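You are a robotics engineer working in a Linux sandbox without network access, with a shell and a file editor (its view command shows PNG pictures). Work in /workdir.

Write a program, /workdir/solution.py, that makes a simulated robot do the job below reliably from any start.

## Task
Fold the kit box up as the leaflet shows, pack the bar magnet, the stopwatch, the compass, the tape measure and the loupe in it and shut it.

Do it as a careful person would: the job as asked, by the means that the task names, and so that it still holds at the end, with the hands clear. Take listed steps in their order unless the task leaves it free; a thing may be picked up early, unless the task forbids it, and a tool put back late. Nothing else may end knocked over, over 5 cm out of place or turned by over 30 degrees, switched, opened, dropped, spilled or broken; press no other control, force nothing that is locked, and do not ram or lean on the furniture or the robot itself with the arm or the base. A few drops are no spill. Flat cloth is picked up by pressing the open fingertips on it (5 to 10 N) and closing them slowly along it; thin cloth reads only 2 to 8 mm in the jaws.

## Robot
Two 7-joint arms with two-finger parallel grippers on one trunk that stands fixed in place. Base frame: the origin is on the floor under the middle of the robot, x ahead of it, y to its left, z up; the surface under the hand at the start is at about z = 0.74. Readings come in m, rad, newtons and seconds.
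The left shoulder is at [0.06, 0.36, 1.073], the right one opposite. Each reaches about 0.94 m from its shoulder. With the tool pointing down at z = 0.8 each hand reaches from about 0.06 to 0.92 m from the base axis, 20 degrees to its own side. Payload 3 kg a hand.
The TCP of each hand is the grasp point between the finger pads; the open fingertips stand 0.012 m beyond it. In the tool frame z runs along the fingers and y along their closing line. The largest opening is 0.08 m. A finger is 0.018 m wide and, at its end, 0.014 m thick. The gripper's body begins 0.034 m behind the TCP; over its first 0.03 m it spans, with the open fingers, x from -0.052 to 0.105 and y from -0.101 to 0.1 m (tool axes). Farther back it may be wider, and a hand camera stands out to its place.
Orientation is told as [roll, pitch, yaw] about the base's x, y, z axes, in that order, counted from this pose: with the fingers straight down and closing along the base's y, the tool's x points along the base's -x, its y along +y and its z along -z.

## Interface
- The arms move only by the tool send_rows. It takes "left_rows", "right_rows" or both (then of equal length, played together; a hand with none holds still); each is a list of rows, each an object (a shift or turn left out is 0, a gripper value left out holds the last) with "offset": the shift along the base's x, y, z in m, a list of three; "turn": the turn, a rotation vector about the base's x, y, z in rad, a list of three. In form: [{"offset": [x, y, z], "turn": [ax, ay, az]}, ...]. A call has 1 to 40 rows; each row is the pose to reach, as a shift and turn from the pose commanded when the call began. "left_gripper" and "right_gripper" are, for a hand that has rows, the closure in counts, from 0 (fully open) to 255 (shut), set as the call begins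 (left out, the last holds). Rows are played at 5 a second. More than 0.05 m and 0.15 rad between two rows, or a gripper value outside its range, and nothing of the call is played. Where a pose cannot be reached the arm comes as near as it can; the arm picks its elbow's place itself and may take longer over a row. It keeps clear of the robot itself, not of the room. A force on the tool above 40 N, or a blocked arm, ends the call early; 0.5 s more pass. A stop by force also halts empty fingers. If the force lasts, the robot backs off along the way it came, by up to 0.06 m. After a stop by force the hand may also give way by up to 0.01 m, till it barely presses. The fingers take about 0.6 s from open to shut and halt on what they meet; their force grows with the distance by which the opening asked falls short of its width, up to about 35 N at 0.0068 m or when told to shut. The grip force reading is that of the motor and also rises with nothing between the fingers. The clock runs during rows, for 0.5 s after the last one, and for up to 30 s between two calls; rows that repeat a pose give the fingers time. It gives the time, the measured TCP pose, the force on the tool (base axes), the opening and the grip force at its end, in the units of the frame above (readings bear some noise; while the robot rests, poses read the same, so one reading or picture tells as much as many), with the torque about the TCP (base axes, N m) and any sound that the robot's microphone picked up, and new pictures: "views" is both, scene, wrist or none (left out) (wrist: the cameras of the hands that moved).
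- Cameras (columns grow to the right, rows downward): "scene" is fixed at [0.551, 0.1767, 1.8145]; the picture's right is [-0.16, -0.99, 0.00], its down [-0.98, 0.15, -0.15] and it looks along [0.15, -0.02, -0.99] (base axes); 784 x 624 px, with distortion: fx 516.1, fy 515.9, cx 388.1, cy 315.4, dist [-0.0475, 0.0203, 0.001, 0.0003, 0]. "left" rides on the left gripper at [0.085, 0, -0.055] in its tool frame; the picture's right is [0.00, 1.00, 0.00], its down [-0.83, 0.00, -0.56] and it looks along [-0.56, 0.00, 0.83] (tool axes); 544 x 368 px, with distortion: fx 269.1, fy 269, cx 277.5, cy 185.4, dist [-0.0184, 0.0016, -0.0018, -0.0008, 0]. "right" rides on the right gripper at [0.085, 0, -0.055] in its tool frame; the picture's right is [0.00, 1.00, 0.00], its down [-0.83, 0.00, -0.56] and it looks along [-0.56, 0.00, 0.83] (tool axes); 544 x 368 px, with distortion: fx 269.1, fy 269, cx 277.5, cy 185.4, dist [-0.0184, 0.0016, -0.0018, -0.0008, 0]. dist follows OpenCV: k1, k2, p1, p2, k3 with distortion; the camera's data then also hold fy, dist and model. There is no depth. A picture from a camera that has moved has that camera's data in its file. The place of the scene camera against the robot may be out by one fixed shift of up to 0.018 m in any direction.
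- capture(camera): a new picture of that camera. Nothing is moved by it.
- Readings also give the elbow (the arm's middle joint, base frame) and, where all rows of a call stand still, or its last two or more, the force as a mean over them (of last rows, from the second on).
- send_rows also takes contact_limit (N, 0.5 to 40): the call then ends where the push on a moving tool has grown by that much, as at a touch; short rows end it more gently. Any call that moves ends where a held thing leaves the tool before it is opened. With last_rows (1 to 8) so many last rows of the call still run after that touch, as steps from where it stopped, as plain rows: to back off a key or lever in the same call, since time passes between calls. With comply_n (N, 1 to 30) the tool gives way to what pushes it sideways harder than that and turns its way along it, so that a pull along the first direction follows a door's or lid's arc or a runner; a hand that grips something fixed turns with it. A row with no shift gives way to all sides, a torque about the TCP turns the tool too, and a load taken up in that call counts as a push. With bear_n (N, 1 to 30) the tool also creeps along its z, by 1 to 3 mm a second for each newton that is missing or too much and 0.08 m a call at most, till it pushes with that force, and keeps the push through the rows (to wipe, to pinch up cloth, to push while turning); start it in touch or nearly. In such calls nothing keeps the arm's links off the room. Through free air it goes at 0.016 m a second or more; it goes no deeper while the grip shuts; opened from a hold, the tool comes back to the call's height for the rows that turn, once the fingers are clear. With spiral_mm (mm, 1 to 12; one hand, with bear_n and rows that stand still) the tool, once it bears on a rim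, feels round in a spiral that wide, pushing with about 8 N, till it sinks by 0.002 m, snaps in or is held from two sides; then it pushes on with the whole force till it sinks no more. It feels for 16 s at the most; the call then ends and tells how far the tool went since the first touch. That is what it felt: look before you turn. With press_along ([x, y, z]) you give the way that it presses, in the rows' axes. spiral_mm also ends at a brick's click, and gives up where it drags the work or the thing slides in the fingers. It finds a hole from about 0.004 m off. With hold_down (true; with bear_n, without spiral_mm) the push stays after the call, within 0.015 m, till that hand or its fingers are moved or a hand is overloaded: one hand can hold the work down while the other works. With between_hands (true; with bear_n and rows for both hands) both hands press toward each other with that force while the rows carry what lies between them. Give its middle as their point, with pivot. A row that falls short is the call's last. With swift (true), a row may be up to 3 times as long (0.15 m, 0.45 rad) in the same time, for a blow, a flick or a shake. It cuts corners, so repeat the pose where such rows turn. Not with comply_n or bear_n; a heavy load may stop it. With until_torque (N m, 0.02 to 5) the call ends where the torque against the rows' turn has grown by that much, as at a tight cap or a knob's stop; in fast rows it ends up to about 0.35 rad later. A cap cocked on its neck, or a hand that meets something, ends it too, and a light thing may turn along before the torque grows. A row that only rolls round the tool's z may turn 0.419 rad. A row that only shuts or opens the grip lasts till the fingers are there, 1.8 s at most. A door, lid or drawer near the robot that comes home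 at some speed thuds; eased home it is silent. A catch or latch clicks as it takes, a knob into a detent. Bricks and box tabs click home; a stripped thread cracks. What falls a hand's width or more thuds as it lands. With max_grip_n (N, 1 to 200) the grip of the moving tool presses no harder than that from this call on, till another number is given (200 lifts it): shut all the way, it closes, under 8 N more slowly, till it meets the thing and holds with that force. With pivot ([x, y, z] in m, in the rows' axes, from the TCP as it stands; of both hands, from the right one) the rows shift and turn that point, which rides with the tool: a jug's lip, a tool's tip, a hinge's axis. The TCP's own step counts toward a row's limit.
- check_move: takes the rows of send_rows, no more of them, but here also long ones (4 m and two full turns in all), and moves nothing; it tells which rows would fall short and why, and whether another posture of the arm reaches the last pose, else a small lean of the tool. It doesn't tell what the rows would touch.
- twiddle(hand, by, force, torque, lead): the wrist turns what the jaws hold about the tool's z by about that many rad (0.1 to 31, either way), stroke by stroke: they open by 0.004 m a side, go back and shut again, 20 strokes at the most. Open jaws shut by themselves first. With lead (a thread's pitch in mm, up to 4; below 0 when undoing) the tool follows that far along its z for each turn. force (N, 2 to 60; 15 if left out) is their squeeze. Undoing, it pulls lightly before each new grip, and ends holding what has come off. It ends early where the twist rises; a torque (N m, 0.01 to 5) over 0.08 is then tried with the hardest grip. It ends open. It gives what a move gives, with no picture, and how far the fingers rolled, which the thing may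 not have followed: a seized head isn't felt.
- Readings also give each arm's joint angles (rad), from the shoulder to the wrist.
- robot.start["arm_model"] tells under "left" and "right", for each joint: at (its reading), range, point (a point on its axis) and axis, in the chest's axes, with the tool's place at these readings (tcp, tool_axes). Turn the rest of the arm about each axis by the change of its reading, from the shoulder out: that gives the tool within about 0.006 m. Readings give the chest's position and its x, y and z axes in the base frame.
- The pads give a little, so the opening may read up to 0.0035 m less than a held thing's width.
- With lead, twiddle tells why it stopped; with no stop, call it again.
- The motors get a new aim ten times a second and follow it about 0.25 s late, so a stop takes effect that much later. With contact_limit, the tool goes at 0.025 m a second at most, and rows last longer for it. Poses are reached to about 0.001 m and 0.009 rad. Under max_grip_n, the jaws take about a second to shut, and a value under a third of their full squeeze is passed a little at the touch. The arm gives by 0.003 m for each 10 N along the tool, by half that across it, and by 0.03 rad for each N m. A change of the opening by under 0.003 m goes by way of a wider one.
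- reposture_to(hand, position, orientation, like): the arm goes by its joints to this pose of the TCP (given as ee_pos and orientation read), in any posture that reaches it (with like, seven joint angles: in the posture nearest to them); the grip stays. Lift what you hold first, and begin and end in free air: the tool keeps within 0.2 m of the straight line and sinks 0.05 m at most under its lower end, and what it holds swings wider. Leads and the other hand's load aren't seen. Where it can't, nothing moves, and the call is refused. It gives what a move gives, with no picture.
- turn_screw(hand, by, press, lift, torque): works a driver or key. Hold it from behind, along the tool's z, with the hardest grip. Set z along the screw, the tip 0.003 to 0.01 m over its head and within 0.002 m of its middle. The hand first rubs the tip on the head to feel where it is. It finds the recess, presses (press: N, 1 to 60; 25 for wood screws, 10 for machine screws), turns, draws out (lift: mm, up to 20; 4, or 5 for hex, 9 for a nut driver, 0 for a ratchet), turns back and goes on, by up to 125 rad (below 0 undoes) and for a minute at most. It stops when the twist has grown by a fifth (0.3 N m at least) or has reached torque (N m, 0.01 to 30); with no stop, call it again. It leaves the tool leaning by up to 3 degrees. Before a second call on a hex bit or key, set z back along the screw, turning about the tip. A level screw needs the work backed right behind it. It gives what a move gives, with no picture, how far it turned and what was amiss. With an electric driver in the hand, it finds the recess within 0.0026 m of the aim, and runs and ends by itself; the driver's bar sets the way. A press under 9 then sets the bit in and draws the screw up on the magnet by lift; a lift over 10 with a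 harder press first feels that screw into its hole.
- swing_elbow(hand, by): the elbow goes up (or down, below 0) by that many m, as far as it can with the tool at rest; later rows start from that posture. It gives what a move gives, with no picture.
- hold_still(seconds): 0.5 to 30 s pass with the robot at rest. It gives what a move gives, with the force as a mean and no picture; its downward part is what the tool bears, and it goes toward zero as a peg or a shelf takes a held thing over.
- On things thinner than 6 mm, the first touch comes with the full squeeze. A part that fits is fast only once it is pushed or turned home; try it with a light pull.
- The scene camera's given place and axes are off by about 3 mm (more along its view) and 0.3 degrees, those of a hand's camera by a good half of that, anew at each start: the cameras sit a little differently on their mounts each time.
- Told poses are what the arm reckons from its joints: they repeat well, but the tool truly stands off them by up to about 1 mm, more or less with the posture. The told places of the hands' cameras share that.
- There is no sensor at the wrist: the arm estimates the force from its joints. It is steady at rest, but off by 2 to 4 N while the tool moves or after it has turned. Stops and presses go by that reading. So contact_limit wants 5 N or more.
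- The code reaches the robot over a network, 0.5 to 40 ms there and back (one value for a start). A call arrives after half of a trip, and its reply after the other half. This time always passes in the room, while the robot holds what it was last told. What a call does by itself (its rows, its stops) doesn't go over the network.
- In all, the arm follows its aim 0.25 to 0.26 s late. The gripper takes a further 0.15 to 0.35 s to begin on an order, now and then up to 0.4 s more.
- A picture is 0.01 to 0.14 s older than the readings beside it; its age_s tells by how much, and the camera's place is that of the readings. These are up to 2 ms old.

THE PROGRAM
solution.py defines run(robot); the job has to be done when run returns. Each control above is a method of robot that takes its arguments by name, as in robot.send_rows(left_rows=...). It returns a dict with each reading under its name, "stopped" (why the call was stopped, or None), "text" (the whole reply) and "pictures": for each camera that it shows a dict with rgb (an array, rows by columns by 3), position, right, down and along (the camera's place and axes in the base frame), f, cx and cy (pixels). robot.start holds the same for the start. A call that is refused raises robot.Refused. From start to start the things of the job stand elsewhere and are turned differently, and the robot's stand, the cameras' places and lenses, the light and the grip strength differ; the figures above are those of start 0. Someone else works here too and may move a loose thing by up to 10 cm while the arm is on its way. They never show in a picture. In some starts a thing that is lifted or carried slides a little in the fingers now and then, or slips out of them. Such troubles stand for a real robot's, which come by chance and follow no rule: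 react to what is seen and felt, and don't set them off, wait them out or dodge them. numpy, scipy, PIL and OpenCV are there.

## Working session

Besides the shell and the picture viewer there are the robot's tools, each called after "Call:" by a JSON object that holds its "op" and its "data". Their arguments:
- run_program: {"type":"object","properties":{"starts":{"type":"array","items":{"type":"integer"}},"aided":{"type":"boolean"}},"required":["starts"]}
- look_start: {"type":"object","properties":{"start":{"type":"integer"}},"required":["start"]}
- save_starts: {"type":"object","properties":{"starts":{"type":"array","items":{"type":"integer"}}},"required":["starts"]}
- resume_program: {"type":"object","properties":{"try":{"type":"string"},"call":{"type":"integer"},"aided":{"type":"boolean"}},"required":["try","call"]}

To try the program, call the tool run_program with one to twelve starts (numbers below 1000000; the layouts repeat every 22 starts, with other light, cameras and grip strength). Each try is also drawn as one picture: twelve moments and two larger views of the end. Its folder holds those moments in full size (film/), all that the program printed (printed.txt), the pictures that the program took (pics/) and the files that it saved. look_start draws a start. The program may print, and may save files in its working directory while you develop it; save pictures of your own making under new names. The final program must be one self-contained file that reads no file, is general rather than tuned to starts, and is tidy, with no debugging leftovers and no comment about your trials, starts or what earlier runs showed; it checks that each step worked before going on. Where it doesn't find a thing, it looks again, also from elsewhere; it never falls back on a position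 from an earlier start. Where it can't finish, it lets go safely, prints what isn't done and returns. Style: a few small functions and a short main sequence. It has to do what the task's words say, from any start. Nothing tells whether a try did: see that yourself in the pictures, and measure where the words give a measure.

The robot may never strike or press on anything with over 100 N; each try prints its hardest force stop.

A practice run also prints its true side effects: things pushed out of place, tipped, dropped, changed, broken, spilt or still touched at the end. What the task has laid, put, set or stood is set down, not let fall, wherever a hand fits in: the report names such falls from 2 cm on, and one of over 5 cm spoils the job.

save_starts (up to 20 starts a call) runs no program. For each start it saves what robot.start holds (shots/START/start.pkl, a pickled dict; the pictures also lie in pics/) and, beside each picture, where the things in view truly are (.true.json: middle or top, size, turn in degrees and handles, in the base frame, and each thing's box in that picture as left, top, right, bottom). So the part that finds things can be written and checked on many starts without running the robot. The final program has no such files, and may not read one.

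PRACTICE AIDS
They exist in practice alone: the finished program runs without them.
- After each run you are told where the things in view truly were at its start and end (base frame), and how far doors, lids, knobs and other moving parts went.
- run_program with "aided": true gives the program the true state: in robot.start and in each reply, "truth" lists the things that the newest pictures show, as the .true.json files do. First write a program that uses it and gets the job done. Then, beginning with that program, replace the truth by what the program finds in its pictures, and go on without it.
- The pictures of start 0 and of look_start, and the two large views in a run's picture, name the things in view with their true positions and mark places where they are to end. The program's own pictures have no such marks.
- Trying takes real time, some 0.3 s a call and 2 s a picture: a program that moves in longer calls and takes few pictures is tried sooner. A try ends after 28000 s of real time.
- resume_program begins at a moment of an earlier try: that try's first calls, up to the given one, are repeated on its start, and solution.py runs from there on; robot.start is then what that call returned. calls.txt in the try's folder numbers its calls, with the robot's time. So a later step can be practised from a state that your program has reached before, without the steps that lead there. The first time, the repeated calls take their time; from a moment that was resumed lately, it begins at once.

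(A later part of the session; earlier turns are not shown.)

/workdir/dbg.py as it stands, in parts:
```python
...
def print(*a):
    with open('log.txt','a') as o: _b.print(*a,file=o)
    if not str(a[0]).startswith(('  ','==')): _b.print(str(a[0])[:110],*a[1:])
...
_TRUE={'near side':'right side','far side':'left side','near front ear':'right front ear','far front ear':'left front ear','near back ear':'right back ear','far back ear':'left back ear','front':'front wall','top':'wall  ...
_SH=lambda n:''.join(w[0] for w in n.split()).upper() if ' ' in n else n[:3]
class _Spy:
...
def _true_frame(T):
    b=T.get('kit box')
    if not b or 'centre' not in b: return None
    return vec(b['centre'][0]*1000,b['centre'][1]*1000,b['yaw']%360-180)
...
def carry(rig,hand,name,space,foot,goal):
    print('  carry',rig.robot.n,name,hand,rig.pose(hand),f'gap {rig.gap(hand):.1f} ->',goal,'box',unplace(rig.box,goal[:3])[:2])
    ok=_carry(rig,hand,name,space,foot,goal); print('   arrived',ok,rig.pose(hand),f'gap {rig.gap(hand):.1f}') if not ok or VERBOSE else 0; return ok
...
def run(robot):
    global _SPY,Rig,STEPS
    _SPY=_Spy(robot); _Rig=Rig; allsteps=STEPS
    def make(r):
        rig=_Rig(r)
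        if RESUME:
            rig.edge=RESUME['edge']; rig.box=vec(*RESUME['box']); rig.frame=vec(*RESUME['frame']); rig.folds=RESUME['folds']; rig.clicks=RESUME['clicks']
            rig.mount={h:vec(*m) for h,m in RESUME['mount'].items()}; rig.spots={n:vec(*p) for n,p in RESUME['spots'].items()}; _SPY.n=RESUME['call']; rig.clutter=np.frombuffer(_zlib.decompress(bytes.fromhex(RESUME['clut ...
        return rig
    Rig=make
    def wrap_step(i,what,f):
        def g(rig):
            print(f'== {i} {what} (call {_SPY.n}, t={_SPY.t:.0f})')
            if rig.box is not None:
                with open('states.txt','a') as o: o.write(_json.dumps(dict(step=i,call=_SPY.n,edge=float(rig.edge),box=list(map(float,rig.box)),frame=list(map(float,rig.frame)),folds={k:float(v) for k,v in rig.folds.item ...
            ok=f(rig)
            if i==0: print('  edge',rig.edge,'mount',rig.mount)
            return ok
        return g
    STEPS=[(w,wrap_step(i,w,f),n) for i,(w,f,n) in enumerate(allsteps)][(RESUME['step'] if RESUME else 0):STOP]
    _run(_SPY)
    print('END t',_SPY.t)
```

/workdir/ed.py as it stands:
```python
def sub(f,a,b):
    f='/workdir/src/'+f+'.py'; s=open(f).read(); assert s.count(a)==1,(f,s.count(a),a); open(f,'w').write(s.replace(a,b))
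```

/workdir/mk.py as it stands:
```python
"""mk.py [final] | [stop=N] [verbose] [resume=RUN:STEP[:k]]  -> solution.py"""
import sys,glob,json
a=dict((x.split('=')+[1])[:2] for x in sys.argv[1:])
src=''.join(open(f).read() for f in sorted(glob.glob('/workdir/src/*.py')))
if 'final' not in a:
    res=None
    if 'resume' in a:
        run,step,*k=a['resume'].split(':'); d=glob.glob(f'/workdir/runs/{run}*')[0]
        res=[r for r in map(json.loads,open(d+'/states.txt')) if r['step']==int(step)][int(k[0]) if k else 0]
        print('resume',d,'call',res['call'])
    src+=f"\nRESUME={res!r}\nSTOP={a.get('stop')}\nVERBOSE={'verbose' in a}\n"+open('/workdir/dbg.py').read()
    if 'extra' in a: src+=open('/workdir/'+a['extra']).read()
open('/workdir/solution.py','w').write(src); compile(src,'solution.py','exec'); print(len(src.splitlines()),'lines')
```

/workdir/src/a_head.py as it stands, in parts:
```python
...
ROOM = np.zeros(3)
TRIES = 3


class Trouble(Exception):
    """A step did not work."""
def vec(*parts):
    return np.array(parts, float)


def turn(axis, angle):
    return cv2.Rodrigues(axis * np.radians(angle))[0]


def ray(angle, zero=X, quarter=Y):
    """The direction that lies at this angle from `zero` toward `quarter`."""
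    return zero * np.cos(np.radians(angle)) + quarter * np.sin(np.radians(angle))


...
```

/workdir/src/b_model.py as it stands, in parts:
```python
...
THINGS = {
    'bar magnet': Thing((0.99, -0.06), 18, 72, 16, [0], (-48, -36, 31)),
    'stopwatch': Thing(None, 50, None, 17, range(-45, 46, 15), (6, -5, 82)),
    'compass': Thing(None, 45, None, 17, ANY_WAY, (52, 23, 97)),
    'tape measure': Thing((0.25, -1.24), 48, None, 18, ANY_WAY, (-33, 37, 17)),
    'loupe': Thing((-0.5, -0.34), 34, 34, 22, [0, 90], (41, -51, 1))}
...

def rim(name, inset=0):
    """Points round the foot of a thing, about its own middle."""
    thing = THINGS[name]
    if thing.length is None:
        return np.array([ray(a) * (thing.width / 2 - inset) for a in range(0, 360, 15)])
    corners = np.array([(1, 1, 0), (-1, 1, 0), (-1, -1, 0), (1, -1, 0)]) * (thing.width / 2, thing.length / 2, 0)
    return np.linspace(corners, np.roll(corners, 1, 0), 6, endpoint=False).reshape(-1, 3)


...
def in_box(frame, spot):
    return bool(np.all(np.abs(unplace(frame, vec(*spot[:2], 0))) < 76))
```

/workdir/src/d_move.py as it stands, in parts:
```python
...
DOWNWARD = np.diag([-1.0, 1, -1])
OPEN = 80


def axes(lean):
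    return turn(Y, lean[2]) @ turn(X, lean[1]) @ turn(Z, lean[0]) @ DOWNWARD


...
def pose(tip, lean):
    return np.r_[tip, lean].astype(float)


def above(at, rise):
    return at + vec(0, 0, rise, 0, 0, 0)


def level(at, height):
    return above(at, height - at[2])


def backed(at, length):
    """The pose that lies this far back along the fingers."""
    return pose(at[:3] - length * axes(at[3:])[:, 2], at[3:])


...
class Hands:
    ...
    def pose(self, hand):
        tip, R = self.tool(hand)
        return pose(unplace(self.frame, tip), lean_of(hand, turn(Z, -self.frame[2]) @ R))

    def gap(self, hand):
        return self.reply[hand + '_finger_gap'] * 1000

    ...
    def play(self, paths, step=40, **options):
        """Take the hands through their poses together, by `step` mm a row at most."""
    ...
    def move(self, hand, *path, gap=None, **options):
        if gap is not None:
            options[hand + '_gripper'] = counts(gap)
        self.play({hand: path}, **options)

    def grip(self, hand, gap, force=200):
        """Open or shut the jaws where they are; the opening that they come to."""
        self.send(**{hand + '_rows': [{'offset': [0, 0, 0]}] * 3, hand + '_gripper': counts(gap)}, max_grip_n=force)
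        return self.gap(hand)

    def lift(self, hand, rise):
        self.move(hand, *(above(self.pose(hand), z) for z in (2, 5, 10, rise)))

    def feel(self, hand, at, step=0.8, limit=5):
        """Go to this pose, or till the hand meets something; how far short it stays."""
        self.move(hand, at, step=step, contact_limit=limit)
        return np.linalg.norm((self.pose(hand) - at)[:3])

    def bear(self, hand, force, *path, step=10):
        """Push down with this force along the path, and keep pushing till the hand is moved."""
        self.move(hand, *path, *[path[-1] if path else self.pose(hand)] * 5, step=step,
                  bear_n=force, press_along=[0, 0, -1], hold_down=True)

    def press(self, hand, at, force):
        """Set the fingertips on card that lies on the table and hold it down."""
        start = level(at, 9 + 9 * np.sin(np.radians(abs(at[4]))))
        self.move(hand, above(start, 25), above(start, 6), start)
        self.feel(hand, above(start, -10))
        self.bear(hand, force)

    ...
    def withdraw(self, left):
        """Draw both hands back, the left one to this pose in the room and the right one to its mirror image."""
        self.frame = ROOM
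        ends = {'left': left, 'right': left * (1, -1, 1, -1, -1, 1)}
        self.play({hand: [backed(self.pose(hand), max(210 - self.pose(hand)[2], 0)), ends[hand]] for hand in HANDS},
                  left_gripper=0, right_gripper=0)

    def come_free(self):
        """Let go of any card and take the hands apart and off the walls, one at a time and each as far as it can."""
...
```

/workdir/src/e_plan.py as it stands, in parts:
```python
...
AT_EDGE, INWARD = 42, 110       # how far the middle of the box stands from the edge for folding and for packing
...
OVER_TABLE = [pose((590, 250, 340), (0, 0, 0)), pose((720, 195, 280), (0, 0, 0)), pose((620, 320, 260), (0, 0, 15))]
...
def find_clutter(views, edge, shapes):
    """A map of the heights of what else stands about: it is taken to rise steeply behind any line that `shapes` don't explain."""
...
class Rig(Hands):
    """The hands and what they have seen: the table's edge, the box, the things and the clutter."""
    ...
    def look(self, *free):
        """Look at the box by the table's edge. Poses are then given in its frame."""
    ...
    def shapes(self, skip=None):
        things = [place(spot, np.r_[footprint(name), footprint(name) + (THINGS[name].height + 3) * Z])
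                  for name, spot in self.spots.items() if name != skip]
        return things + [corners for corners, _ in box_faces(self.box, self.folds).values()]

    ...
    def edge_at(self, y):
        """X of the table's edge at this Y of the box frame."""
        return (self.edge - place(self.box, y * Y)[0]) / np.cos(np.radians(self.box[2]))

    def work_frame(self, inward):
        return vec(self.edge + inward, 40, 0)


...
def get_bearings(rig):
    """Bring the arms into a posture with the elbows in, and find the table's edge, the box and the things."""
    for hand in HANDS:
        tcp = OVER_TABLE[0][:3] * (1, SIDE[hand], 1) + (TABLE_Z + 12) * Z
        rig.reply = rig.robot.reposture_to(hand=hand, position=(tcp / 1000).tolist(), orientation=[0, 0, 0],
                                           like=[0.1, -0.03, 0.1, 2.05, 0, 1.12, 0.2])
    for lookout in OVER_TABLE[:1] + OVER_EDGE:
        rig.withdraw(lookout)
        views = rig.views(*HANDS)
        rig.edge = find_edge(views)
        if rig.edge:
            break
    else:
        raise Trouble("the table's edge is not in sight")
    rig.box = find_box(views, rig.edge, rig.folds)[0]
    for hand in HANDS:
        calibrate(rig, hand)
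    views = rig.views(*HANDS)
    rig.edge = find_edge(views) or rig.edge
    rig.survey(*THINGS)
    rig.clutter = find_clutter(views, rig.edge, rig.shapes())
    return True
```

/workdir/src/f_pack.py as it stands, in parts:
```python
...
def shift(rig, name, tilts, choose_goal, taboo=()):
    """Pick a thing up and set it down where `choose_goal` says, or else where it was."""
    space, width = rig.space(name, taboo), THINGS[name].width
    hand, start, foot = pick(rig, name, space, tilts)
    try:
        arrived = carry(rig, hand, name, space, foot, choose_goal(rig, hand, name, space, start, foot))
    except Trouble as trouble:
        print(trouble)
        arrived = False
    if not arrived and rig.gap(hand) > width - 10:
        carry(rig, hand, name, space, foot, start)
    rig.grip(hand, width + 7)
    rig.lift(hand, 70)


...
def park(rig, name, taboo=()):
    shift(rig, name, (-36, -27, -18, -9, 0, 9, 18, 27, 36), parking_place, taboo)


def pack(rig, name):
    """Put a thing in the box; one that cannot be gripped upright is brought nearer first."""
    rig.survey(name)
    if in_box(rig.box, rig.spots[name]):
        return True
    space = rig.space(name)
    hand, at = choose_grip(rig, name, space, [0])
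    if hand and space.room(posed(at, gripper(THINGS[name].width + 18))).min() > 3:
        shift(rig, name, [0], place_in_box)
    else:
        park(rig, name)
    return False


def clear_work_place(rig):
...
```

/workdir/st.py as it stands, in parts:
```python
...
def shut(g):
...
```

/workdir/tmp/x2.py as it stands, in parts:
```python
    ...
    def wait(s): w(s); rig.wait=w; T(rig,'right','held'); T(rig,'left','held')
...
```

```bash
cd /workdir && cp -r src tmp/src_ctx5 && cat > src/g_fold.py <<'EOF'
# ---------------------------------------------------------------- folding

class Stroke(namedtuple('Stroke', 'hand crease out length lean')):
    """How one finger of the open hand swings a panel, from behind its rim, round its crease."""

    def at(self, angle, slack=-2, depth=12):
        R = axes(self.lean)
        with_pad = abs(R[:, 1] @ self.out) > 0.5
        push = R[:, int(with_pad)] * -np.sign(R[:, int(with_pad)] @ self.out)
        along = ray(angle, self.out, Z)
        edge = vec(*self.crease, 2.5) + self.length * along + 1.5 * ray(angle - 90, self.out, Z)
        touch = edge + depth * (R[:, 2] if along @ push < 0 else -along) - slack * push
        return pose(touch + (40 * push if with_pad else 47 * R[:, 1] - 9 * push), self.lean)

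    def hover(self, rig, angle=0):
        rig.move(self.hand, above(self.at(angle, 10, 16), 120), gap=OPEN)

    def get_behind(self, rig, angle=0):
        start = self.at(angle, 10, 16)
        rig.move(self.hand, above(backed(start, 65), 60), backed(start, 65), gap=OPEN)
        rig.move(self.hand, start, step=15)

    def bend(self, rig, first, last, seconds=5, step=5):
        """Bend the crease past where it is to stay, hold it there and ease it back."""
        rig.move(self.hand, *(self.at(angle) for angle in np.arange(last, first - 1, -5)[::-1]), step=step)
        rig.wait(seconds)
        rest = last / 2 - 5
        rig.move(self.hand, *(self.at(angle, 3) for angle in np.arange(last - 5, rest, -10)),
                 self.at(rest, 6), self.at(rest, 8, -15), step=2 * step)
        rig.lift(self.hand, 60)


FAR_SIDE = Stroke('left', (86.6, 35), X, 51.6, (-90, -10, 22))
NEAR_SIDE = Stroke('left', (-86.6, 35), -X, 51.6, (-90, -10, -20))
FRONT = Stroke('left', (-71, 81.5), Y, 106, (0, -20, 0))
BACK = Stroke('right', (-61, -81.5), -Y, 204, (90, 24, 0))
FAR_WING = Stroke('right', (82, -250), X, 42, (90, 14, 22))
NEAR_WING = Stroke('right', (-82, -254), -X, 42, (90, 24, -20))
FLAP = Stroke('right', (-61, -285.6), -Y, 43.4, (90, 24, 0))
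ON_FRONT = pose((0, 163, 0), (-90, -10, 0))
ON_LID = pose((5, -176, 0), (90, -36, 0))
BY_FAR_SIDE = pose((86.6, 28, 31), (-90, -12, 0))
BY_NEAR_SIDE = pose((-86.6, -45, 28), (90, 20, 0))
SQUARE = 158                    # a crease that was held this far over springs back to about a right angle


def on_floor(pitch):
    """The right hand with one fingertip on the floor and one on the lid."""
    return pose((0, -102, 0), (0, 0, pitch))


def hold_down(rig, hand, at, force=22, gap=OPEN):
    rig.move(hand, level(at, 110), gap=gap)
    rig.press(hand, at, force)


def stands_at(rig, inward):
    return bool(np.all(np.abs(rig.box - rig.work_frame(inward)) < (6, 12, 1.5)))


def slide_to_edge(rig):
    """Slide the blank under two fingertips till its near side overhangs the table's edge."""
    rig.look()
    if not stands_at(rig, AT_EDGE):
        hold_down(rig, 'right', on_floor(-8), 15)
        held = rig.pose('right')
        rig.frame = rig.work_frame(AT_EDGE)
        rig.bear('right', 15, held, step=7)
        rig.lift('right', 40)
        rig.box = rig.frame
        return AGAIN


def rock(rig, hand, pivot, angle, force):
    start = rig.pose(hand)
    rig.bear(hand, force, *(pose(pivot + turn(Y, a) @ (start[:3] - pivot), start[3:] + (0, 0, a))
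                            for a in np.linspace(0, angle, 11)))


def seesaw(rig, holder, at, stroke):
    """Rock the blank over the table's edge, so that the stroke's finger gets under a panel on its far side."""
    pivot = vec(rig.edge_at(at[1]), at[1], 0)
    stroke.hover(rig)
    hold_down(rig, holder, pose(pivot + 24 * X, at[3:]), 12)
    rock(rig, holder, pivot, -9.5, 12)
    closing = axes(stroke.lean)[:, 1]
    under = [pose(vec(*stroke.crease, z) + (stroke.length + out) * X - 40 * closing * np.sign(closing[0]), stroke.lean)
             for out, z in ((9, 40), (9, 6), (-11, 6))]
    rig.move(stroke.hand, under[0])
    rig.move(stroke.hand, *under[1:], step=8)
    rock(rig, holder, pivot, 10.5, 20)


def fold_far_side(rig):
    if rig.folds.get('far side', 0) < 25:
        if not stands_at(rig, AT_EDGE):
            insist(rig, slide_to_edge, tries=6)
        seesaw(rig, 'right', pose((0, -55, 0), (90, 16, 0)), FAR_SIDE)
        FAR_SIDE.bend(rig, 20, 80, seconds=0.5)
        rig.lift('right', 70)
        rig.folds['far side'] = 38
    hold_down(rig, 'right', on_floor(-4))
    FAR_SIDE.get_behind(rig, rig.folds['far side'] - 5)
    FAR_SIDE.bend(rig, rig.folds['far side'], SQUARE)


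def fold_near_side(rig):
    hold_down(rig, 'right', on_floor(10))
    angle = rig.folds.get('near side', 0) * 0.8
    NEAR_SIDE.get_behind(rig, angle)
    NEAR_SIDE.bend(rig, angle, SQUARE)


def fold_ear(rig, hand, sx, sy):
    """Swing an ear in with a finger's corner, then pinch it against its side so that it stays square."""
    def corner(angle):
        lean = (-90 * sy, -8 * sy, sx * np.interp(angle, (25, 70), (18, 0)))
        touch = vec(sx * 89, sy * 78.3, 20) + 1.5 * ray(angle, sx * X, sy * Y) + 47 * ray(angle + 90, sx * X, sy * Y)
        return pose(touch + axes(lean) @ (9, -28 * sx * sy, 0), lean)

    def beside(x, y, z=24):
        return pose((sx * x, sy * y, z), (-90 * sy, -8 * sy, 0))

    rig.move(hand, level(corner(-36), 100), gap=56)
    rig.move(hand, corner(-36), step=25)
    rig.move(hand, *map(corner, [*range(-30, 101, 10), 100, 100, 100, 100]), step=7)
    rig.move(hand, beside(30, 108), beside(45, 130), beside(84, 130), step=20)
    rig.move(hand, beside(84, 70), beside(78, 50), step=7)
    rig.grip(hand, 19)
    rig.wait(4)
    rig.grip(hand, 56)
    rig.move(hand, beside(84, 70), beside(84, 92), beside(84, 92, 100), step=15)


def fold_ears(rig, which):
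    hand, holder, at, sy = ('left', 'right', on_floor(4), 1) if which == 'front' else ('right', 'left', ON_FRONT, -1)
    hold_down(rig, holder, at, 24)
    for end, sx in (('near', -1), ('far', 1)):
        if rig.folds.get(f'{end} {which} ear', 0) < 65:
            fold_ear(rig, hand, sx, sy)


def grip_wall(rig, hand, at, goal):
    """Pinch a wall of the box and set the box down in the frame `goal` by it."""
    rig.move(hand, level(at, 100), gap=46)
    rig.move(hand, at, step=20)
    if not 1 < rig.grip(hand, 0) < 14:
        raise Trouble('the grip on the wall missed')
    rig.box = rig.frame = goal
    rig.move(hand, at, step=8)


def release_wall(rig, hand):
    rig.grip(hand, 40)
    rig.lift(hand, 90)


def roll_front_wall(rig):
    """Raise the front wall and roll its inner wall over the ears, till the left hand straddles both."""
    def hook(y, z, roll=20):
        return pose(vec(40, y, z) + 27 * axes((0, -roll, 0))[:, 1], (0, -roll, 0))

    def arc(y, z, radius, angles):
        return [hook(*(vec(y, z, 0) + radius * ray(angle))[:2]) for angle in angles]

    grip_wall(rig, 'right', BY_NEAR_SIDE, rig.work_frame(AT_EDGE))
    if rig.folds.get('front', 0) < 25:
        FRONT.get_behind(rig)
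        FRONT.bend(rig, 0, 80, seconds=1, step=10)
    rig.move('left', hook(192, 140), hook(192, 52), gap=40)
    rig.move('left', *arc(81.5, 2.5, 92, range(30, 91, 10)), step=10)
    rig.move('left', *arc(77, 55, 39, range(100, 171, 10)), hook(37, 53), step=4)
    release_wall(rig, 'right')
    for at in (hook(38, 48, 15), hook(39, 40, 10), hook(40, 33, 6), hook(41, 22, 0)):
        rig.feel('left', at, step=2, limit=15)


def fold_front(rig):
    """Pinch the inner wall against the front wall and push it down with the palm till its tabs click home."""
    roll_front_wall(rig)
    heard = rig.clicks
    for z in (17, 16, 14, 13, 13, 12, 11, 10, 10):
        rig.grip('left', 28)
        rig.feel('left', pose((40, 72, z), UPRIGHT), step=2, limit=15)
        if rig.grip('left', 0) < 11 or z < 13:
            rig.grip('left', 12)
            rig.feel('left', pose((40, 72, 3), UPRIGHT))
            for force in (12, 25):
                rig.bear('left', force)
            if rig.clicks > heard:
                rig.folds.update(top=90, inner=90)
                return release_wall(rig, 'left')
    rig.grip('left', OPEN)
    raise Trouble('the tabs did not click home')


def raise_lid(rig, last, seconds):
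    """Hold the box by its far side at the table's edge, and bend the back wall up by the lid's rim."""
    stroke = BACK._replace(length=BACK.length + 43.4 * (rig.folds.get('flap', 0) < 45))
    angle = max(rig.folds.get('back', 0), 0)
    grip_wall(rig, 'left', BY_FAR_SIDE, rig.work_frame(AT_EDGE))
    stroke.get_behind(rig, max(angle - 5, 0))
    stroke.bend(rig, angle, last, seconds, step=12)


def crease_back(rig):
    """Crease the back wall upright, then lay it and the lid down again to have them flat for their own creases."""
    raise_lid(rig, 90, seconds=0.5)
    flat = pose((0, -190, 0), UPRIGHT)
    rig.move('right', level(rig.pose('right'), 250), *(pose((0, -150, z), UPRIGHT) for z in (250, 170)))
    rig.move('right', level(flat, 34), step=12)
    rig.press('right', flat, 15)
    rig.wait(5)
    rig.lift('right', 90)
    release_wall(rig, 'left')


def set_box(rig, inward):
    """Set the box this far from the table's edge, unless it stands there."""
    if not stands_at(rig, inward):
        grip_wall(rig, 'left', BY_FAR_SIDE, rig.work_frame(inward))
        release_wall(rig, 'left')
        return AGAIN


def reach_lid(rig):
    """Take the left hand over the box to the lid, with the box by the edge and the right hand out of its way."""
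    set_box(rig, AT_EDGE)
    FAR_WING.hover(rig)
    rig.move('left', pose((0, -60, 160), ON_LID[3:]))


def fold_far_wing(rig):
    reach_lid(rig)
    angle = rig.folds.get('far wing', 0)
    if angle < 30:
        seesaw(rig, 'left', ON_LID, FAR_WING)
    else:
        hold_down(rig, 'left', ON_LID - (20, 0, 0, 0, 0, 0), gap=50)
        FAR_WING.get_behind(rig, angle - 10)
    FAR_WING.bend(rig, max(angle, 25), 145)


def fold_near_wing_and_flap(rig):
    reach_lid(rig)
    hold_down(rig, 'left', ON_LID, 25, gap=50)
    for name, stroke, last in (('near wing', NEAR_WING, 145), ('flap', FLAP, 135)):
        angle = max(rig.folds.get(name, 0), 0)
        if angle < 0.52 * last:
            rig.move('right', level(rig.pose('right'), 120))
            stroke.get_behind(rig, angle * 0.8)
            stroke.bend(rig, angle, last)


def stand_lid(rig):
    rig.look('back')
    raise_lid(rig, 90, seconds=1)
    rig.box = rig.frame = rig.work_frame(INWARD)
    rig.move('left', BY_FAR_SIDE, step=8)
    release_wall(rig, 'left')


def on_lid(angle, back=90):
    """The right hand with its front finger on the lid and its rear finger behind the back wall."""
    lean = (0, 32, 0)
    R = axes(lean)
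    crease = vec(0, -81.5, 2.5) + 51.3 * ray(back, -Y, Z) + 1.5 * ray(angle - 90, -Y, Z)
    if angle < 58:
        return pose(crease + 152.8 * ray(angle, -Y, Z) + R @ (0, -54, 16), lean)
    if angle < 148:
        return pose(crease + np.interp(angle, (58, 80, 112, 148), (137, 130, 130, 91)) * ray(angle, -Y, Z) - 54 * R[:, 1], lean)
    y, slope = 80 * R[1, 1] - 83.5, np.radians(180 - angle)
    return pose(vec(0, y, 53.8 + (y + 81.5) * np.tan(slope) + 1.5 / np.cos(slope)) - 40 * R[:, 1], lean)


def on_flap(y, z):
    """The left hand with the leading face of its fingers here."""
    lean = (-90, -35, 0)
    return pose(vec(0, y, z) + 9 * axes(lean)[:, 0], lean)


def shut_lid(rig):
    """Swing the lid over with the right hand. The left one backs the box, then guides the flap in behind the front wall."""
    set_box(rig, INWARD)
    start = on_lid(25, 25) - (0, 20, 0, 0, 0, 0)
    rig.play({'left': [on_flap(125, 130), on_flap(100, 47)], 'right': [above(start, 150), start]})
    rig.move('left', on_flap(84, 47), step=5)
    rig.move('right', *(on_lid(angle, angle) for angle in range(25, 91, 5)), step=20)
    rig.move('right', *map(on_lid, range(93, 130, 3)), step=10)
    rig.move('left', on_flap(130, 110), step=20)
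    rig.move('right', *map(on_lid, [*range(132, 153, 3), 152]), step=10)
    rig.move('left', on_flap(110, 110), on_flap(82, 108), step=20)
    rig.move('left', on_flap(72, 104), on_flap(58, 97), step=3)
    rig.play({'left': [on_flap(64, 70)], 'right': [on_lid(165)]}, step=3)
    rig.play({'left': [on_flap(67, 70)], 'right': [on_lid(168)]}, step=1.5)
    rig.move('left', on_flap(76, 72), on_flap(130, 90), step=10)
    rig.move('right', on_lid(180), step=1.5)
    rig.wait(6)
    rig.move('right', *(rig.pose('right') + (0, -y, z, 0, 0, 0) for y, z in ((4, 4), (20, 40), (60, 120))), step=8)
    rig.wait(5)


EOF
cat > src/h_run.py <<'EOF'
# ---------------------------------------------------------------- the job

def creases_stand(rig, creases):
    """Measure these creases (name: expected angle and its limit); whether all are within their limits."""
    rig.folds.update({name: expected for name, (expected, _) in creases.items()})
    rig.look(*creases)
    rig.folds.update({name: min(rig.folds[name], max(expected, 80) + 3) for name, (expected, _) in creases.items()})
    return all((rig.folds[name] > limit) == (expected > limit) for name, (expected, limit) in creases.items())


def insist(rig, work, creases=None, tries=TRIES):
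    """Repeat a step till it goes through, asks for no further round and leaves its creases right."""
    for _ in range(tries):
        try:
            again = work(rig)
        except Trouble as trouble:
            print(trouble)
            rig.come_free()
            again = AGAIN
        if (not creases or creases_stand(rig, creases)) and not again:
            return
    raise Trouble(f'it did not work in {tries} tries')


def ears(which):
    return partial(fold_ears, which=which), {f'{end} {which} ear': (90, 65) for end in ('near', 'far')}


STEPS = [
    ('find the box and the things', get_bearings),
    ('clear a place for the folding', clear_work_place, None, 9),
    ("slide the blank to the table's edge", slide_to_edge, None, 8),
    ('fold the far side up', fold_far_side, {'far side': (86, 76)}),
    ('fold the near side up', fold_near_side, {'near side': (86, 72)}),
    ('fold the front ears in', *ears('front')),
    ('fold the back ears in', *ears('back')),
    ('fold the front wall over the ears', fold_front, dict.fromkeys(('front', 'far side', 'near side'), (89, 77))),
    ('crease the back wall', crease_back, {'back': (10, 25)}),
    ('fold the far wing in', fold_far_wing, {'far wing': (84, 74)}),
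    ('fold the near wing and the flap in', fold_near_wing_and_flap, {'near wing': (83, 73), 'flap': (77, 67)}),
    ('set the box wholly on the table', partial(set_box, inward=INWARD), {'back': (10, 60)}, 4),
    *((f'pack the {name}', partial(pack, name=name), None, 8) for name in THINGS),
    ('stand the lid up', stand_lid, {'back': (38, 26)}),
    ('shut the lid', shut_lid, {'back': (88, 80), 'lid': (91, 83)})]


def run(robot):
    rig = Rig(robot)
    for done, (what, *step) in enumerate(STEPS):
        try:
            insist(rig, *step)
        except (Trouble, robot.Refused) as trouble:
            print(f'Could not {what}: {trouble}.')
            print('Not done:', '; '.join(what for what, *_ in STEPS[done:]))
            with suppress(Trouble, robot.Refused):
                rig.come_free()
                rig.withdraw(OVER_TABLE[0])
            return
    print('The box is folded, packed and shut.')
EOF
python3 - <<'EOF'
import sys; sys.path.insert(0,'/workdir')
from ed import sub
sub('a_head',"TRIES = 3\n","TRIES = 3\nAGAIN = True                    # what a step returns when it wants another round\n")
sub('d_move',"OPEN = 80\n","UPRIGHT = (0, 0, 0)\nOPEN = 80\n")
sub('e_plan',"""    rig.clutter = find_clutter(views, rig.edge, rig.shapes())
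    return True
""","""    rig.clutter = find_clutter(views, rig.edge, rig.shapes())
""")
sub('b_model',"def rim(name, inset=0):","def rim(name, inset=0):") 
sub('f_pack',"""    try:
        arrived = carry(rig, hand, name, space, foot, choose_goal(rig, hand, name, space, start, foot))
    except Trouble as trouble:
        print(trouble)
        arrived = False
    if not arrived and rig.gap(hand) > width - 10:
        carry(rig, hand, name, space, foot, start)
    rig.grip""","""    for goal in (choose_goal(rig, hand, name, space, start, foot), start):
        try:
            if rig.gap(hand) < width - 10 or carry(rig, hand, name, space, foot, goal):
                break
        except Trouble as trouble:
            print(trouble)
    else:
        rig.feel(hand, level(rig.pose(hand), start[2]), step=3, limit=8)
    rig.grip""")
sub('f_pack',"""    if in_box(rig.box, rig.spots[name]):
        return True
""","""    if in_box(rig.box, rig.spots[name]):
        return
""")
sub('f_pack',"""        park(rig, name)
    return False
""","""        park(rig, name)
    return AGAIN
""")
sub('f_pack',"""            return False
    return True
""","""            return AGAIN
""")
s=open('/workdir/dbg.py').read()
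s=s.replace("STEPS=[(w,wrap_step(i,w,f),n) for i,(w,f,n) in enumerate(allsteps)]","STEPS=[(w,wrap_step(i,w,f),*n) for i,(w,f,*n) in enumerate(allsteps)]")
open('/workdir/dbg.py','w').write(s)
EOF
cat > tmp/x3.py <<'EOF'

def T(rig,cam='right',tag=''):
    o=rig.robot.capture(camera=cam); T=rig.robot.T
    tr={n:T['kit box '+m]['now'] for n,m in _TRUE.items() if 'kit box '+m in T and 'now' in T['kit box '+m]}
    tf=_true_frame(T)
    print('  T',tag,rig.robot.n,'box',tf,T.get('kit box',{}).get('tilt'),' '.join(f"{_SH(n)}={a:.1f}" for n,a in tr.items() if abs(a)>1),'F',np.array(rig.reply['left_wrist_force']),f"gap {rig.gap('left'):.1f}",rig.pose('left')[:3])
_rfw=roll_front_wall
def roll_front_wall(rig):
    _rfw(rig); T(rig,'scene','rolled')
EOF
python3 mk.py verbose extra=tmp/x3.py
```

```text
1214 lines
```

Call:
{"op": "run_program", "data": {"starts": [114,115,116,117], "aided": true}}

```text
start 114: the program ran to its end; ended at 933 s after 475 calls; force stops 0; side effects: none; picture: runs/043_start114/film.png
truly, at the start (base frame, m): kit box middle [0.681, 0.04, 0.741], turned 174.0 degrees; bar magnet middle [0.755, 0.369, 0.748], turned -99.0 degrees; kit box inside top [0.681, 0.038, 0.743], turned 174.0 degrees; stopwatch middle [0.874, -0.354, 0.748], turned -131.0 degrees; compass middle [0.657, 0.314, 0.748], turned -120.0 degrees; tape measure middle [0.818, 0.326, 0.749], turned -73.0 degrees; loupe middle [0.76, -0.351, 0.751], turned -38.0 degrees; kit box inner wall middle [0.698, 0.203, 0.741], turned to -0.0 degrees (shut 90.0, open 0.0); kit box wall top middle [0.695, 0.175, 0.741], turned to -0.0 degrees (shut 90.0, open 0.0); kit box right front ear middle [0.581, 0.158, 0.741], turned to -0.0 degrees (shut 90.0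, open 0.0); kit box front wall middle [0.692, 0.146, 0.741], turned to -0.0 degrees (shut 90.0, open 0.0); kit box right lid wing middle [0.558, -0.161, 0.741], turned to 0.0 degrees (shut 90.0, open 0.0); kit box lid flap middle [0.649, -0.265, 0.741], turned to 0.0 degrees (shut 90.0, open 0.0); kit box lid middle [0.659, -0.168, 0.741], turned to 0.0 degrees (shut 90.0, open 0.0); kit box left front ear middle [0.804, 0.135, 0.741], turned to -0.0 degrees (shut 90.0, open 0.0); kit box right back ear middle [0.559, -0.055, 0.741], turned to 0.0 degrees (shut 90.0, open 0.0)
truly, at the end (base frame, m): kit box middle [0.63, 0.042, 0.741], turned 180.0 degrees; kit box wall top middle [0.63, 0.12, 0.793], turned to 88.2 degrees (shut 90.0, open 0.0); kit box lid flap middle [0.63, 0.112, 0.785], turned to 90.5 degrees (shut 90.0, open 0.0); kit box front wall middle [0.63, 0.124, 0.767], turned to 89.4 degrees (shut 90.0, open 0.0); kit box right front ear middle [0.572, 0.12, 0.767], turned to 89.6 degrees (shut 90.0, open 0.0); kit box lid middle [0.63, 0.034, 0.799], turned to 87.9 degrees (shut 90.0, open 0.0); kit box right lid wing middle [0.547, 0.039, 0.78], turned to 87.7 degrees (shut 90.0, open 0.0); kit box back wall middle [0.63, -0.041, 0.767], turned to 87.1 degrees (shut 90.0, open 0.0); kit box right back ear middle [0.572, -0.037, 0.767], turned to 89.4 degrees (shut 90.0, open 0.0); kit box right side middle [0.543, 0.042, 0.767], turned to 89.1 degrees (shut 90.0, open 0.0); kit box left lid wing middle [0.713, 0.039, 0.78], turned to 87.9 degrees (shut 90.0, open 0.0); kit box left side middle [0.717, 0.042, 0.767], turned to 89.6 degrees (shut 90.0, open 0.0)
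truly, parts that move: kit box inner wall turns from 90 (shut) to 0 (open) degrees: -0 at the start, -0 to 109 on the way, 91 at the end; kit box wall top turns from 90 (shut) to 0 (open) degrees: -0 at the start, -0.3 to 97.2 on the way, 88.2 at the end; kit box right front ear turns from 90 (shut) to 0 (open) degrees: -0 at the start, -31 to 154.9 on the way, 89.6 at the end; kit box front wall turns from 90 (shut) to 0 (open) degrees: -0 at the start, -0 to 91.1 on the way, 89.4 at the end; kit box right lid wing turns from 90 (shut) to 0 (open) degrees: 0 at the start, 0 to 142.4 on the way, 87.7 at the end; kit box lid flap turns from 90 (shut) to 0 (open) degrees: 0 at the start, 0 to 137.4 on the way, 90.5 at the end; kit box lid turns from 90 (shut) to 0 (open) degrees: 0 at the start, -3.2 to 88.5 on the way, 87.9 at the end; kit box left front ear turns from 90 (shut) to 0 (open) degrees: -0 at the start, -27.9 to 157.4 on the way, 89.6 at the end
the bar magnet is no longer where it was
stopped in row 11 (left hand): the held thing left the tool; the commanded pose is now the measured one
The box is folded, packed and shut.
END t 933.0

start 115: the program ran to its end; ended at 877 s after 418 calls; force stops 0; side effects: none; picture: runs/043_start115/film.png
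truly, at the start (base frame, m): kit box middle [0.694, 0.028, 0.741], turned -176.0 degrees; bar magnet middle [0.753, 0.335, 0.748], turned -102.0 degrees; kit box inside top [0.694, 0.026, 0.743], turned -176.0 degrees; stopwatch middle [0.807, -0.347, 0.748], turned -135.0 degrees; compass middle [0.661, 0.327, 0.748], turned -113.0 degrees; tape measure middle [0.922, 0.268, 0.749], turned -78.0 degrees; loupe middle [0.698, -0.374, 0.751], turned -48.0 degrees; kit box right front ear middle [0.574, 0.126, 0.741], turned to -0.0 degrees (shut 90.0, open 0.0); kit box inner wall middle [0.681, 0.192, 0.741], turned to -0.0 degrees (shut 90.0, open 0.0); kit box wall top middle [0.684, 0.163, 0.741], turned to -0.0 degrees (shut 90.0, open 0.0); kit box right lid wing middle [0.609, -0.192, 0.741], turned to 0.0 degrees (shut 90.0, open 0.0); kit box front wall middle [0.686, 0.135, 0.741], turned to -0.0 degrees (shut 90.0, open 0.0); kit box right side middle [0.582, 0.019, 0.741], turned to 0.0 degrees (shut 90.0, open 0.0); kit box right back ear middle [0.591, -0.087, 0.741], turned to 0.0 degrees (shut 90.0, open 0.0); kit box lid middle [0.711, -0.181, 0.741], turned to 0.0 degrees (shut 90.0, open 0.0); kit box back wall middle [0.703, -0.079, 0.741], turned to -0.0 degrees (shut 90.0, open 0.0)
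truly, at the end (base frame, m): kit box middle [0.628, 0.043, 0.741], turned 180.0 degrees; kit box wall top middle [0.629, 0.121, 0.793], turned to 89.4 degrees (shut 90.0, open 0.0); kit box lid flap middle [0.629, 0.114, 0.772], turned to 89.3 degrees (shut 90.0, open 0.0); kit box front wall middle [0.629, 0.124, 0.767], turned to 89.4 degrees (shut 90.0, open 0.0); kit box right front ear middle [0.571, 0.121, 0.767], turned to 89.6 degrees (shut 90.0, open 0.0); kit box inner wall middle [0.629, 0.117, 0.767], turned to 89.8 degrees (shut 90.0, open 0.0); kit box lid middle [0.628, 0.037, 0.793], turned to 90.6 degrees (shut 90.0, open 0.0); kit box right lid wing middle [0.545, 0.041, 0.773], turned to 87.8 degrees (shut 90.0, open 0.0); kit box back wall middle [0.628, -0.039, 0.767], turned to 89.1 degrees (shut 90.0, open 0.0); kit box right back ear middle [0.57, -0.035, 0.767], turned to 90.2 degrees (shut 90.0, open 0.0); kit box right side middle [0.541, 0.043, 0.767], turned to 89.2 degrees (shut 90.0, open 0.0); kit box left side middle [0.715, 0.042, 0.767], turned to 89.6 degrees (shut 90.0, open 0.0)
truly, parts that move: kit box right front ear turns from 90 (shut) to 0 (open) degrees: -0 at the start, -42 to 155.3 on the way, 89.6 at the end; kit box inner wall turns from 90 (shut) to 0 (open) degrees: -0 at the start, -0 to 107.9 on the way, 89.8 at the end; kit box wall top turns from 90 (shut) to 0 (open) degrees: -0 at the start, -0.3 to 95.5 on the way, 89.4 at the end; kit box right lid wing turns from 90 (shut) to 0 (open) degrees: 0 at the start, 0 to 143.1 on the way, 87.8 at the end; kit box front wall turns from 90 (shut) to 0 (open) degrees: -0 at the start, -0 to 91.2 on the way, 89.4 at the end; kit box right side turns from 90 (shut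) to 0 (open) degrees: 0 at the start, 0 to 150.2 on the way, 89.2 at the end; kit box right back ear turns from 90 (shut) to 0 (open) degrees: 0 at the start, -41.9 to 156.8 on the way, 90.2 at the end; kit box lid turns from 90 (shut) to 0 (open) degrees: 0 at the start, -3.2 to 90.6 on the way, 90.6 at the end
The box is folded, packed and shut.
END t 876.7

start 116: the program ran to its end; ended at 914 s after 449 calls; force stops 0; side effects: none; picture: runs/043_start116/film.png
truly, at the start (base frame, m): kit box middle [0.717, 0.088, 0.741], turned -178.0 degrees; bar magnet middle [0.731, 0.341, 0.748], turned -70.0 degrees; kit box inside top [0.717, 0.086, 0.743], turned -178.0 degrees; stopwatch middle [0.769, -0.331, 0.748], turned -119.0 degrees; compass middle [0.573, 0.32, 0.748], turned -89.0 degrees; tape measure middle [0.843, 0.273, 0.749], turned -89.0 degrees; loupe middle [0.672, -0.316, 0.751], turned -76.0 degrees; kit box right front ear middle [0.602, 0.193, 0.741], turned to -0.0 degrees (shut 90.0, open 0.0); kit box right lid wing middle [0.621, -0.127, 0.741], turned to 0.0 degrees (shut 90.0, open 0.0); kit box lid middle [0.722, -0.121, 0.741], turned to 0.0 degrees (shut 90.0, open 0.0); kit box lid flap middle [0.725, -0.218, 0.741], turned to 0.0 degrees (shut 90.0, open 0.0); kit box inner wall middle [0.712, 0.253, 0.741], turned to -0.0 degrees (shut 90.0, open 0.0); kit box wall top middle [0.713, 0.224, 0.741], turned to -0.0 degrees (shut 90.0, open 0.0); kit box right back ear middle [0.608, -0.022, 0.741], turned to 0.0 degrees (shut 90.0, open 0.0); kit box back wall middle [0.719, -0.019, 0.741], turned to -0.0 degrees (shut 90.0, open 0.0); kit box right side middle [0.605, 0.085, 0.741], turned to 0.0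 degrees (shut 90.0, open 0.0)
truly, at the end (base frame, m): kit box middle [0.628, 0.042, 0.741], turned 180.0 degrees; kit box wall top middle [0.628, 0.12, 0.793], turned to 88.3 degrees (shut 90.0, open 0.0); kit box lid flap middle [0.628, 0.112, 0.773], turned to 88.4 degrees (shut 90.0, open 0.0); kit box front wall middle [0.628, 0.123, 0.767], turned to 89.4 degrees (shut 90.0, open 0.0); kit box right front ear middle [0.571, 0.12, 0.767], turned to 89.6 degrees (shut 90.0, open 0.0); kit box inner wall middle [0.628, 0.116, 0.768], turned to 90.9 degrees (shut 90.0, open 0.0); kit box lid middle [0.628, 0.035, 0.793], turned to 91.3 degrees (shut 90.0, open 0.0); kit box back wall middle [0.627, -0.041, 0.767], turned to 88.0 degrees (shut 90.0, open 0.0); kit box right lid wing middle [0.545, 0.039, 0.774], turned to 87.8 degrees (shut 90.0, open 0.0); kit box right back ear middle [0.569, -0.036, 0.767], turned to 90.1 degrees (shut 90.0, open 0.0); kit box right side middle [0.541, 0.042, 0.767], turned to 89.2 degrees (shut 90.0, open 0.0); kit box left lid wing middle [0.71, 0.038, 0.774], turned to 87.9 degrees (shut 90.0, open 0.0); kit box left side middle [0.714, 0.041, 0.767], turned to 89.7 degrees (shut 90.0, open 0.0)
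truly, parts that move: kit box right front ear turns from 90 (shut) to 0 (open) degrees: -0 at the start, -28.2 to 157 on the way, 89.6 at the end; kit box right lid wing turns from 90 (shut) to 0 (open) degrees: 0 at the start, 0 to 142 on the way, 87.8 at the end; kit box lid turns from 90 (shut) to 0 (open) degrees: 0 at the start, -3.3 to 91.3 on the way, 91.3 at the end; kit box lid flap turns from 90 (shut) to 0 (open) degrees: 0 at the start, 0 to 135.2 on the way, 88.4 at the end; kit box inner wall turns from 90 (shut) to 0 (open) degrees: -0 at the start, -0 to 109.1 on the way, 90.9 at the end; kit box wall top turns from 90 (shut) to 0 (open) degrees: -0 at the start, -0.3 to 97.1 on the way, 88.3 at the end; kit box right back ear turns from 90 (shut) to 0 (open) degrees: 0 at the start, -28.1 to 157.1 on the way, 90.1 at the end; kit box back wall turns from 90 (shut) to 0 (open) degrees: -0 at the start, -0.1 to 90.5 on the way, 88 at the end
stopped in row 10 (left hand): the held thing left the tool; the commanded pose is now the measured one
The box is folded, packed and shut.
END t 914.1

start 117: the program ran to its end; ended at 914 s after 457 calls; force stops 2, the hardest at 51 N; side effects: none; picture: runs/043_start117/film.png
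truly, at the start (base frame, m): kit box middle [0.697, 0.08, 0.741], turned -178.0 degrees; bar magnet middle [0.74, 0.335, 0.748], turned -73.0 degrees; kit box inside top [0.697, 0.078, 0.743], turned -178.0 degrees; stopwatch middle [0.851, -0.272, 0.748], turned -109.0 degrees; compass middle [0.573, 0.317, 0.748], turned -77.0 degrees; tape measure middle [0.83, 0.262, 0.749], turned -102.0 degrees; loupe middle [0.819, -0.369, 0.751], turned -72.0 degrees; kit box lid flap middle [0.708, -0.227, 0.741], turned to 0.0 degrees (shut 90.0, open 0.0); kit box inner wall middle [0.691, 0.244, 0.741], turned to -0.0 degrees (shut 90.0, open 0.0); kit box wall top middle [0.692, 0.216, 0.741], turned to -0.0 degrees (shut 90.0, open 0.0); kit box right lid wing middle [0.603, -0.136, 0.741], turned to 0.0 degrees (shut 90.0, open 0.0); kit box lid middle [0.704, -0.129, 0.741], turned to 0.0 degrees (shut 90.0, open 0.0); kit box right front ear middle [0.581, 0.183, 0.741], turned to -0.0 degrees (shut 90.0, open 0.0); kit box front wall middle [0.693, 0.187, 0.741], turned to -0.0 degrees (shut 90.0, open 0.0); kit box left lid wing middle [0.806, -0.129, 0.741], turned to 0.0 degrees (shut 90.0, open 0.0); kit box left front ear middle [0.805, 0.191, 0.741], turned to -0.0 degrees (shut 90.0, open 0.0)
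truly, at the end (base frame, m): kit box middle [0.628, 0.046, 0.741], turned -179.0 degrees; bar magnet middle [0.581, 0.009, 0.751], turned -58.0 degrees; kit box inside top [0.628, 0.044, 0.743], turned -179.0 degrees; stopwatch middle [0.64, 0.038, 0.751], turned -98.0 degrees; compass middle [0.683, 0.067, 0.751], turned -31.0 degrees; tape measure middle [0.595, 0.083, 0.752], turned -175.0 degrees; loupe middle [0.666, -0.008, 0.754], turned 1.0 degrees; kit box lid flap middle [0.63, -0.12, 0.929], turned to 78.1 degrees (shut 90.0, open 0.0); kit box right lid wing middle [0.545, -0.089, 0.859], turned to 84.0 degrees (shut 90.0, open 0.0); kit box lid middle [0.63, -0.104, 0.847], turned to 19.3 degrees (shut 90.0, open 0.0); kit box left lid wing middle [0.716, -0.087, 0.858], turned to 76.9 degrees (shut 90.0, open 0.0); kit box wall top middle [0.627, 0.124, 0.793], turned to 88.5 degrees (shut 90.0, open 0.0); kit box front wall middle [0.627, 0.128, 0.767], turned to 89.4 degrees (shut 90.0, open 0.0); kit box inner wall middle [0.627, 0.12, 0.768], turned to 90.6 degrees (shut 90.0, open 0.0); kit box back wall middle [0.629, -0.054, 0.76], turned to 45.6 degrees (shut 90.0, open 0.0); kit box right side middle [0.541, 0.045, 0.767], turned to 89.1 degrees (shut 90.0, open 0.0)
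truly, parts that move: kit box lid flap turns from 90 (shut) to 0 (open) degrees: 0 at the start, 0 to 135.2 on the way, 78.1 at the end; kit box inner wall turns from 90 (shut) to 0 (open) degrees: -0 at the start, -0 to 109.5 on the way, 90.6 at the end; kit box wall top turns from 90 (shut) to 0 (open) degrees: -0 at the start, -0.3 to 97.6 on the way, 88.5 at the end; kit box right lid wing turns from 90 (shut) to 0 (open) degrees: 0 at the start, 0 to 144.7 on the way, 84 at the end; kit box lid turns from 90 (shut) to 0 (open) degrees: 0 at the start, -3.3 to 40.3 on the way, 19.3 at the end; kit box right front ear turns from 90 (shut) to 0 (open) degrees: -0 at the start, -30.1 to 156.7 on the way, 89.6 at the end; kit box front wall turns from 90 (shut) to 0 (open) degrees: -0 at the start, -0 to 91.2 on the way, 89.4 at the end; kit box left lid wing turns from 90 (shut) to 0 (open) degrees: 0 at the start, 0 to 143 on the way, 76.9 at the end
stopped in row 7 (right hand): the force on the tool passed its limit at 51 N (the readings are from after the
stopped in row 6 (right hand): the force on the tool passed its limit at 47 N (the readings are from after the
stopped in row 22 (left hand): the arm was blocked (forearm on something outside); the commanded pose is now t
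Could not shut the lid: stopped in row 2 (left hand): the arm was blocked; the commanded pose is now the measu
Not done: shut the lid
END t 914.2
```

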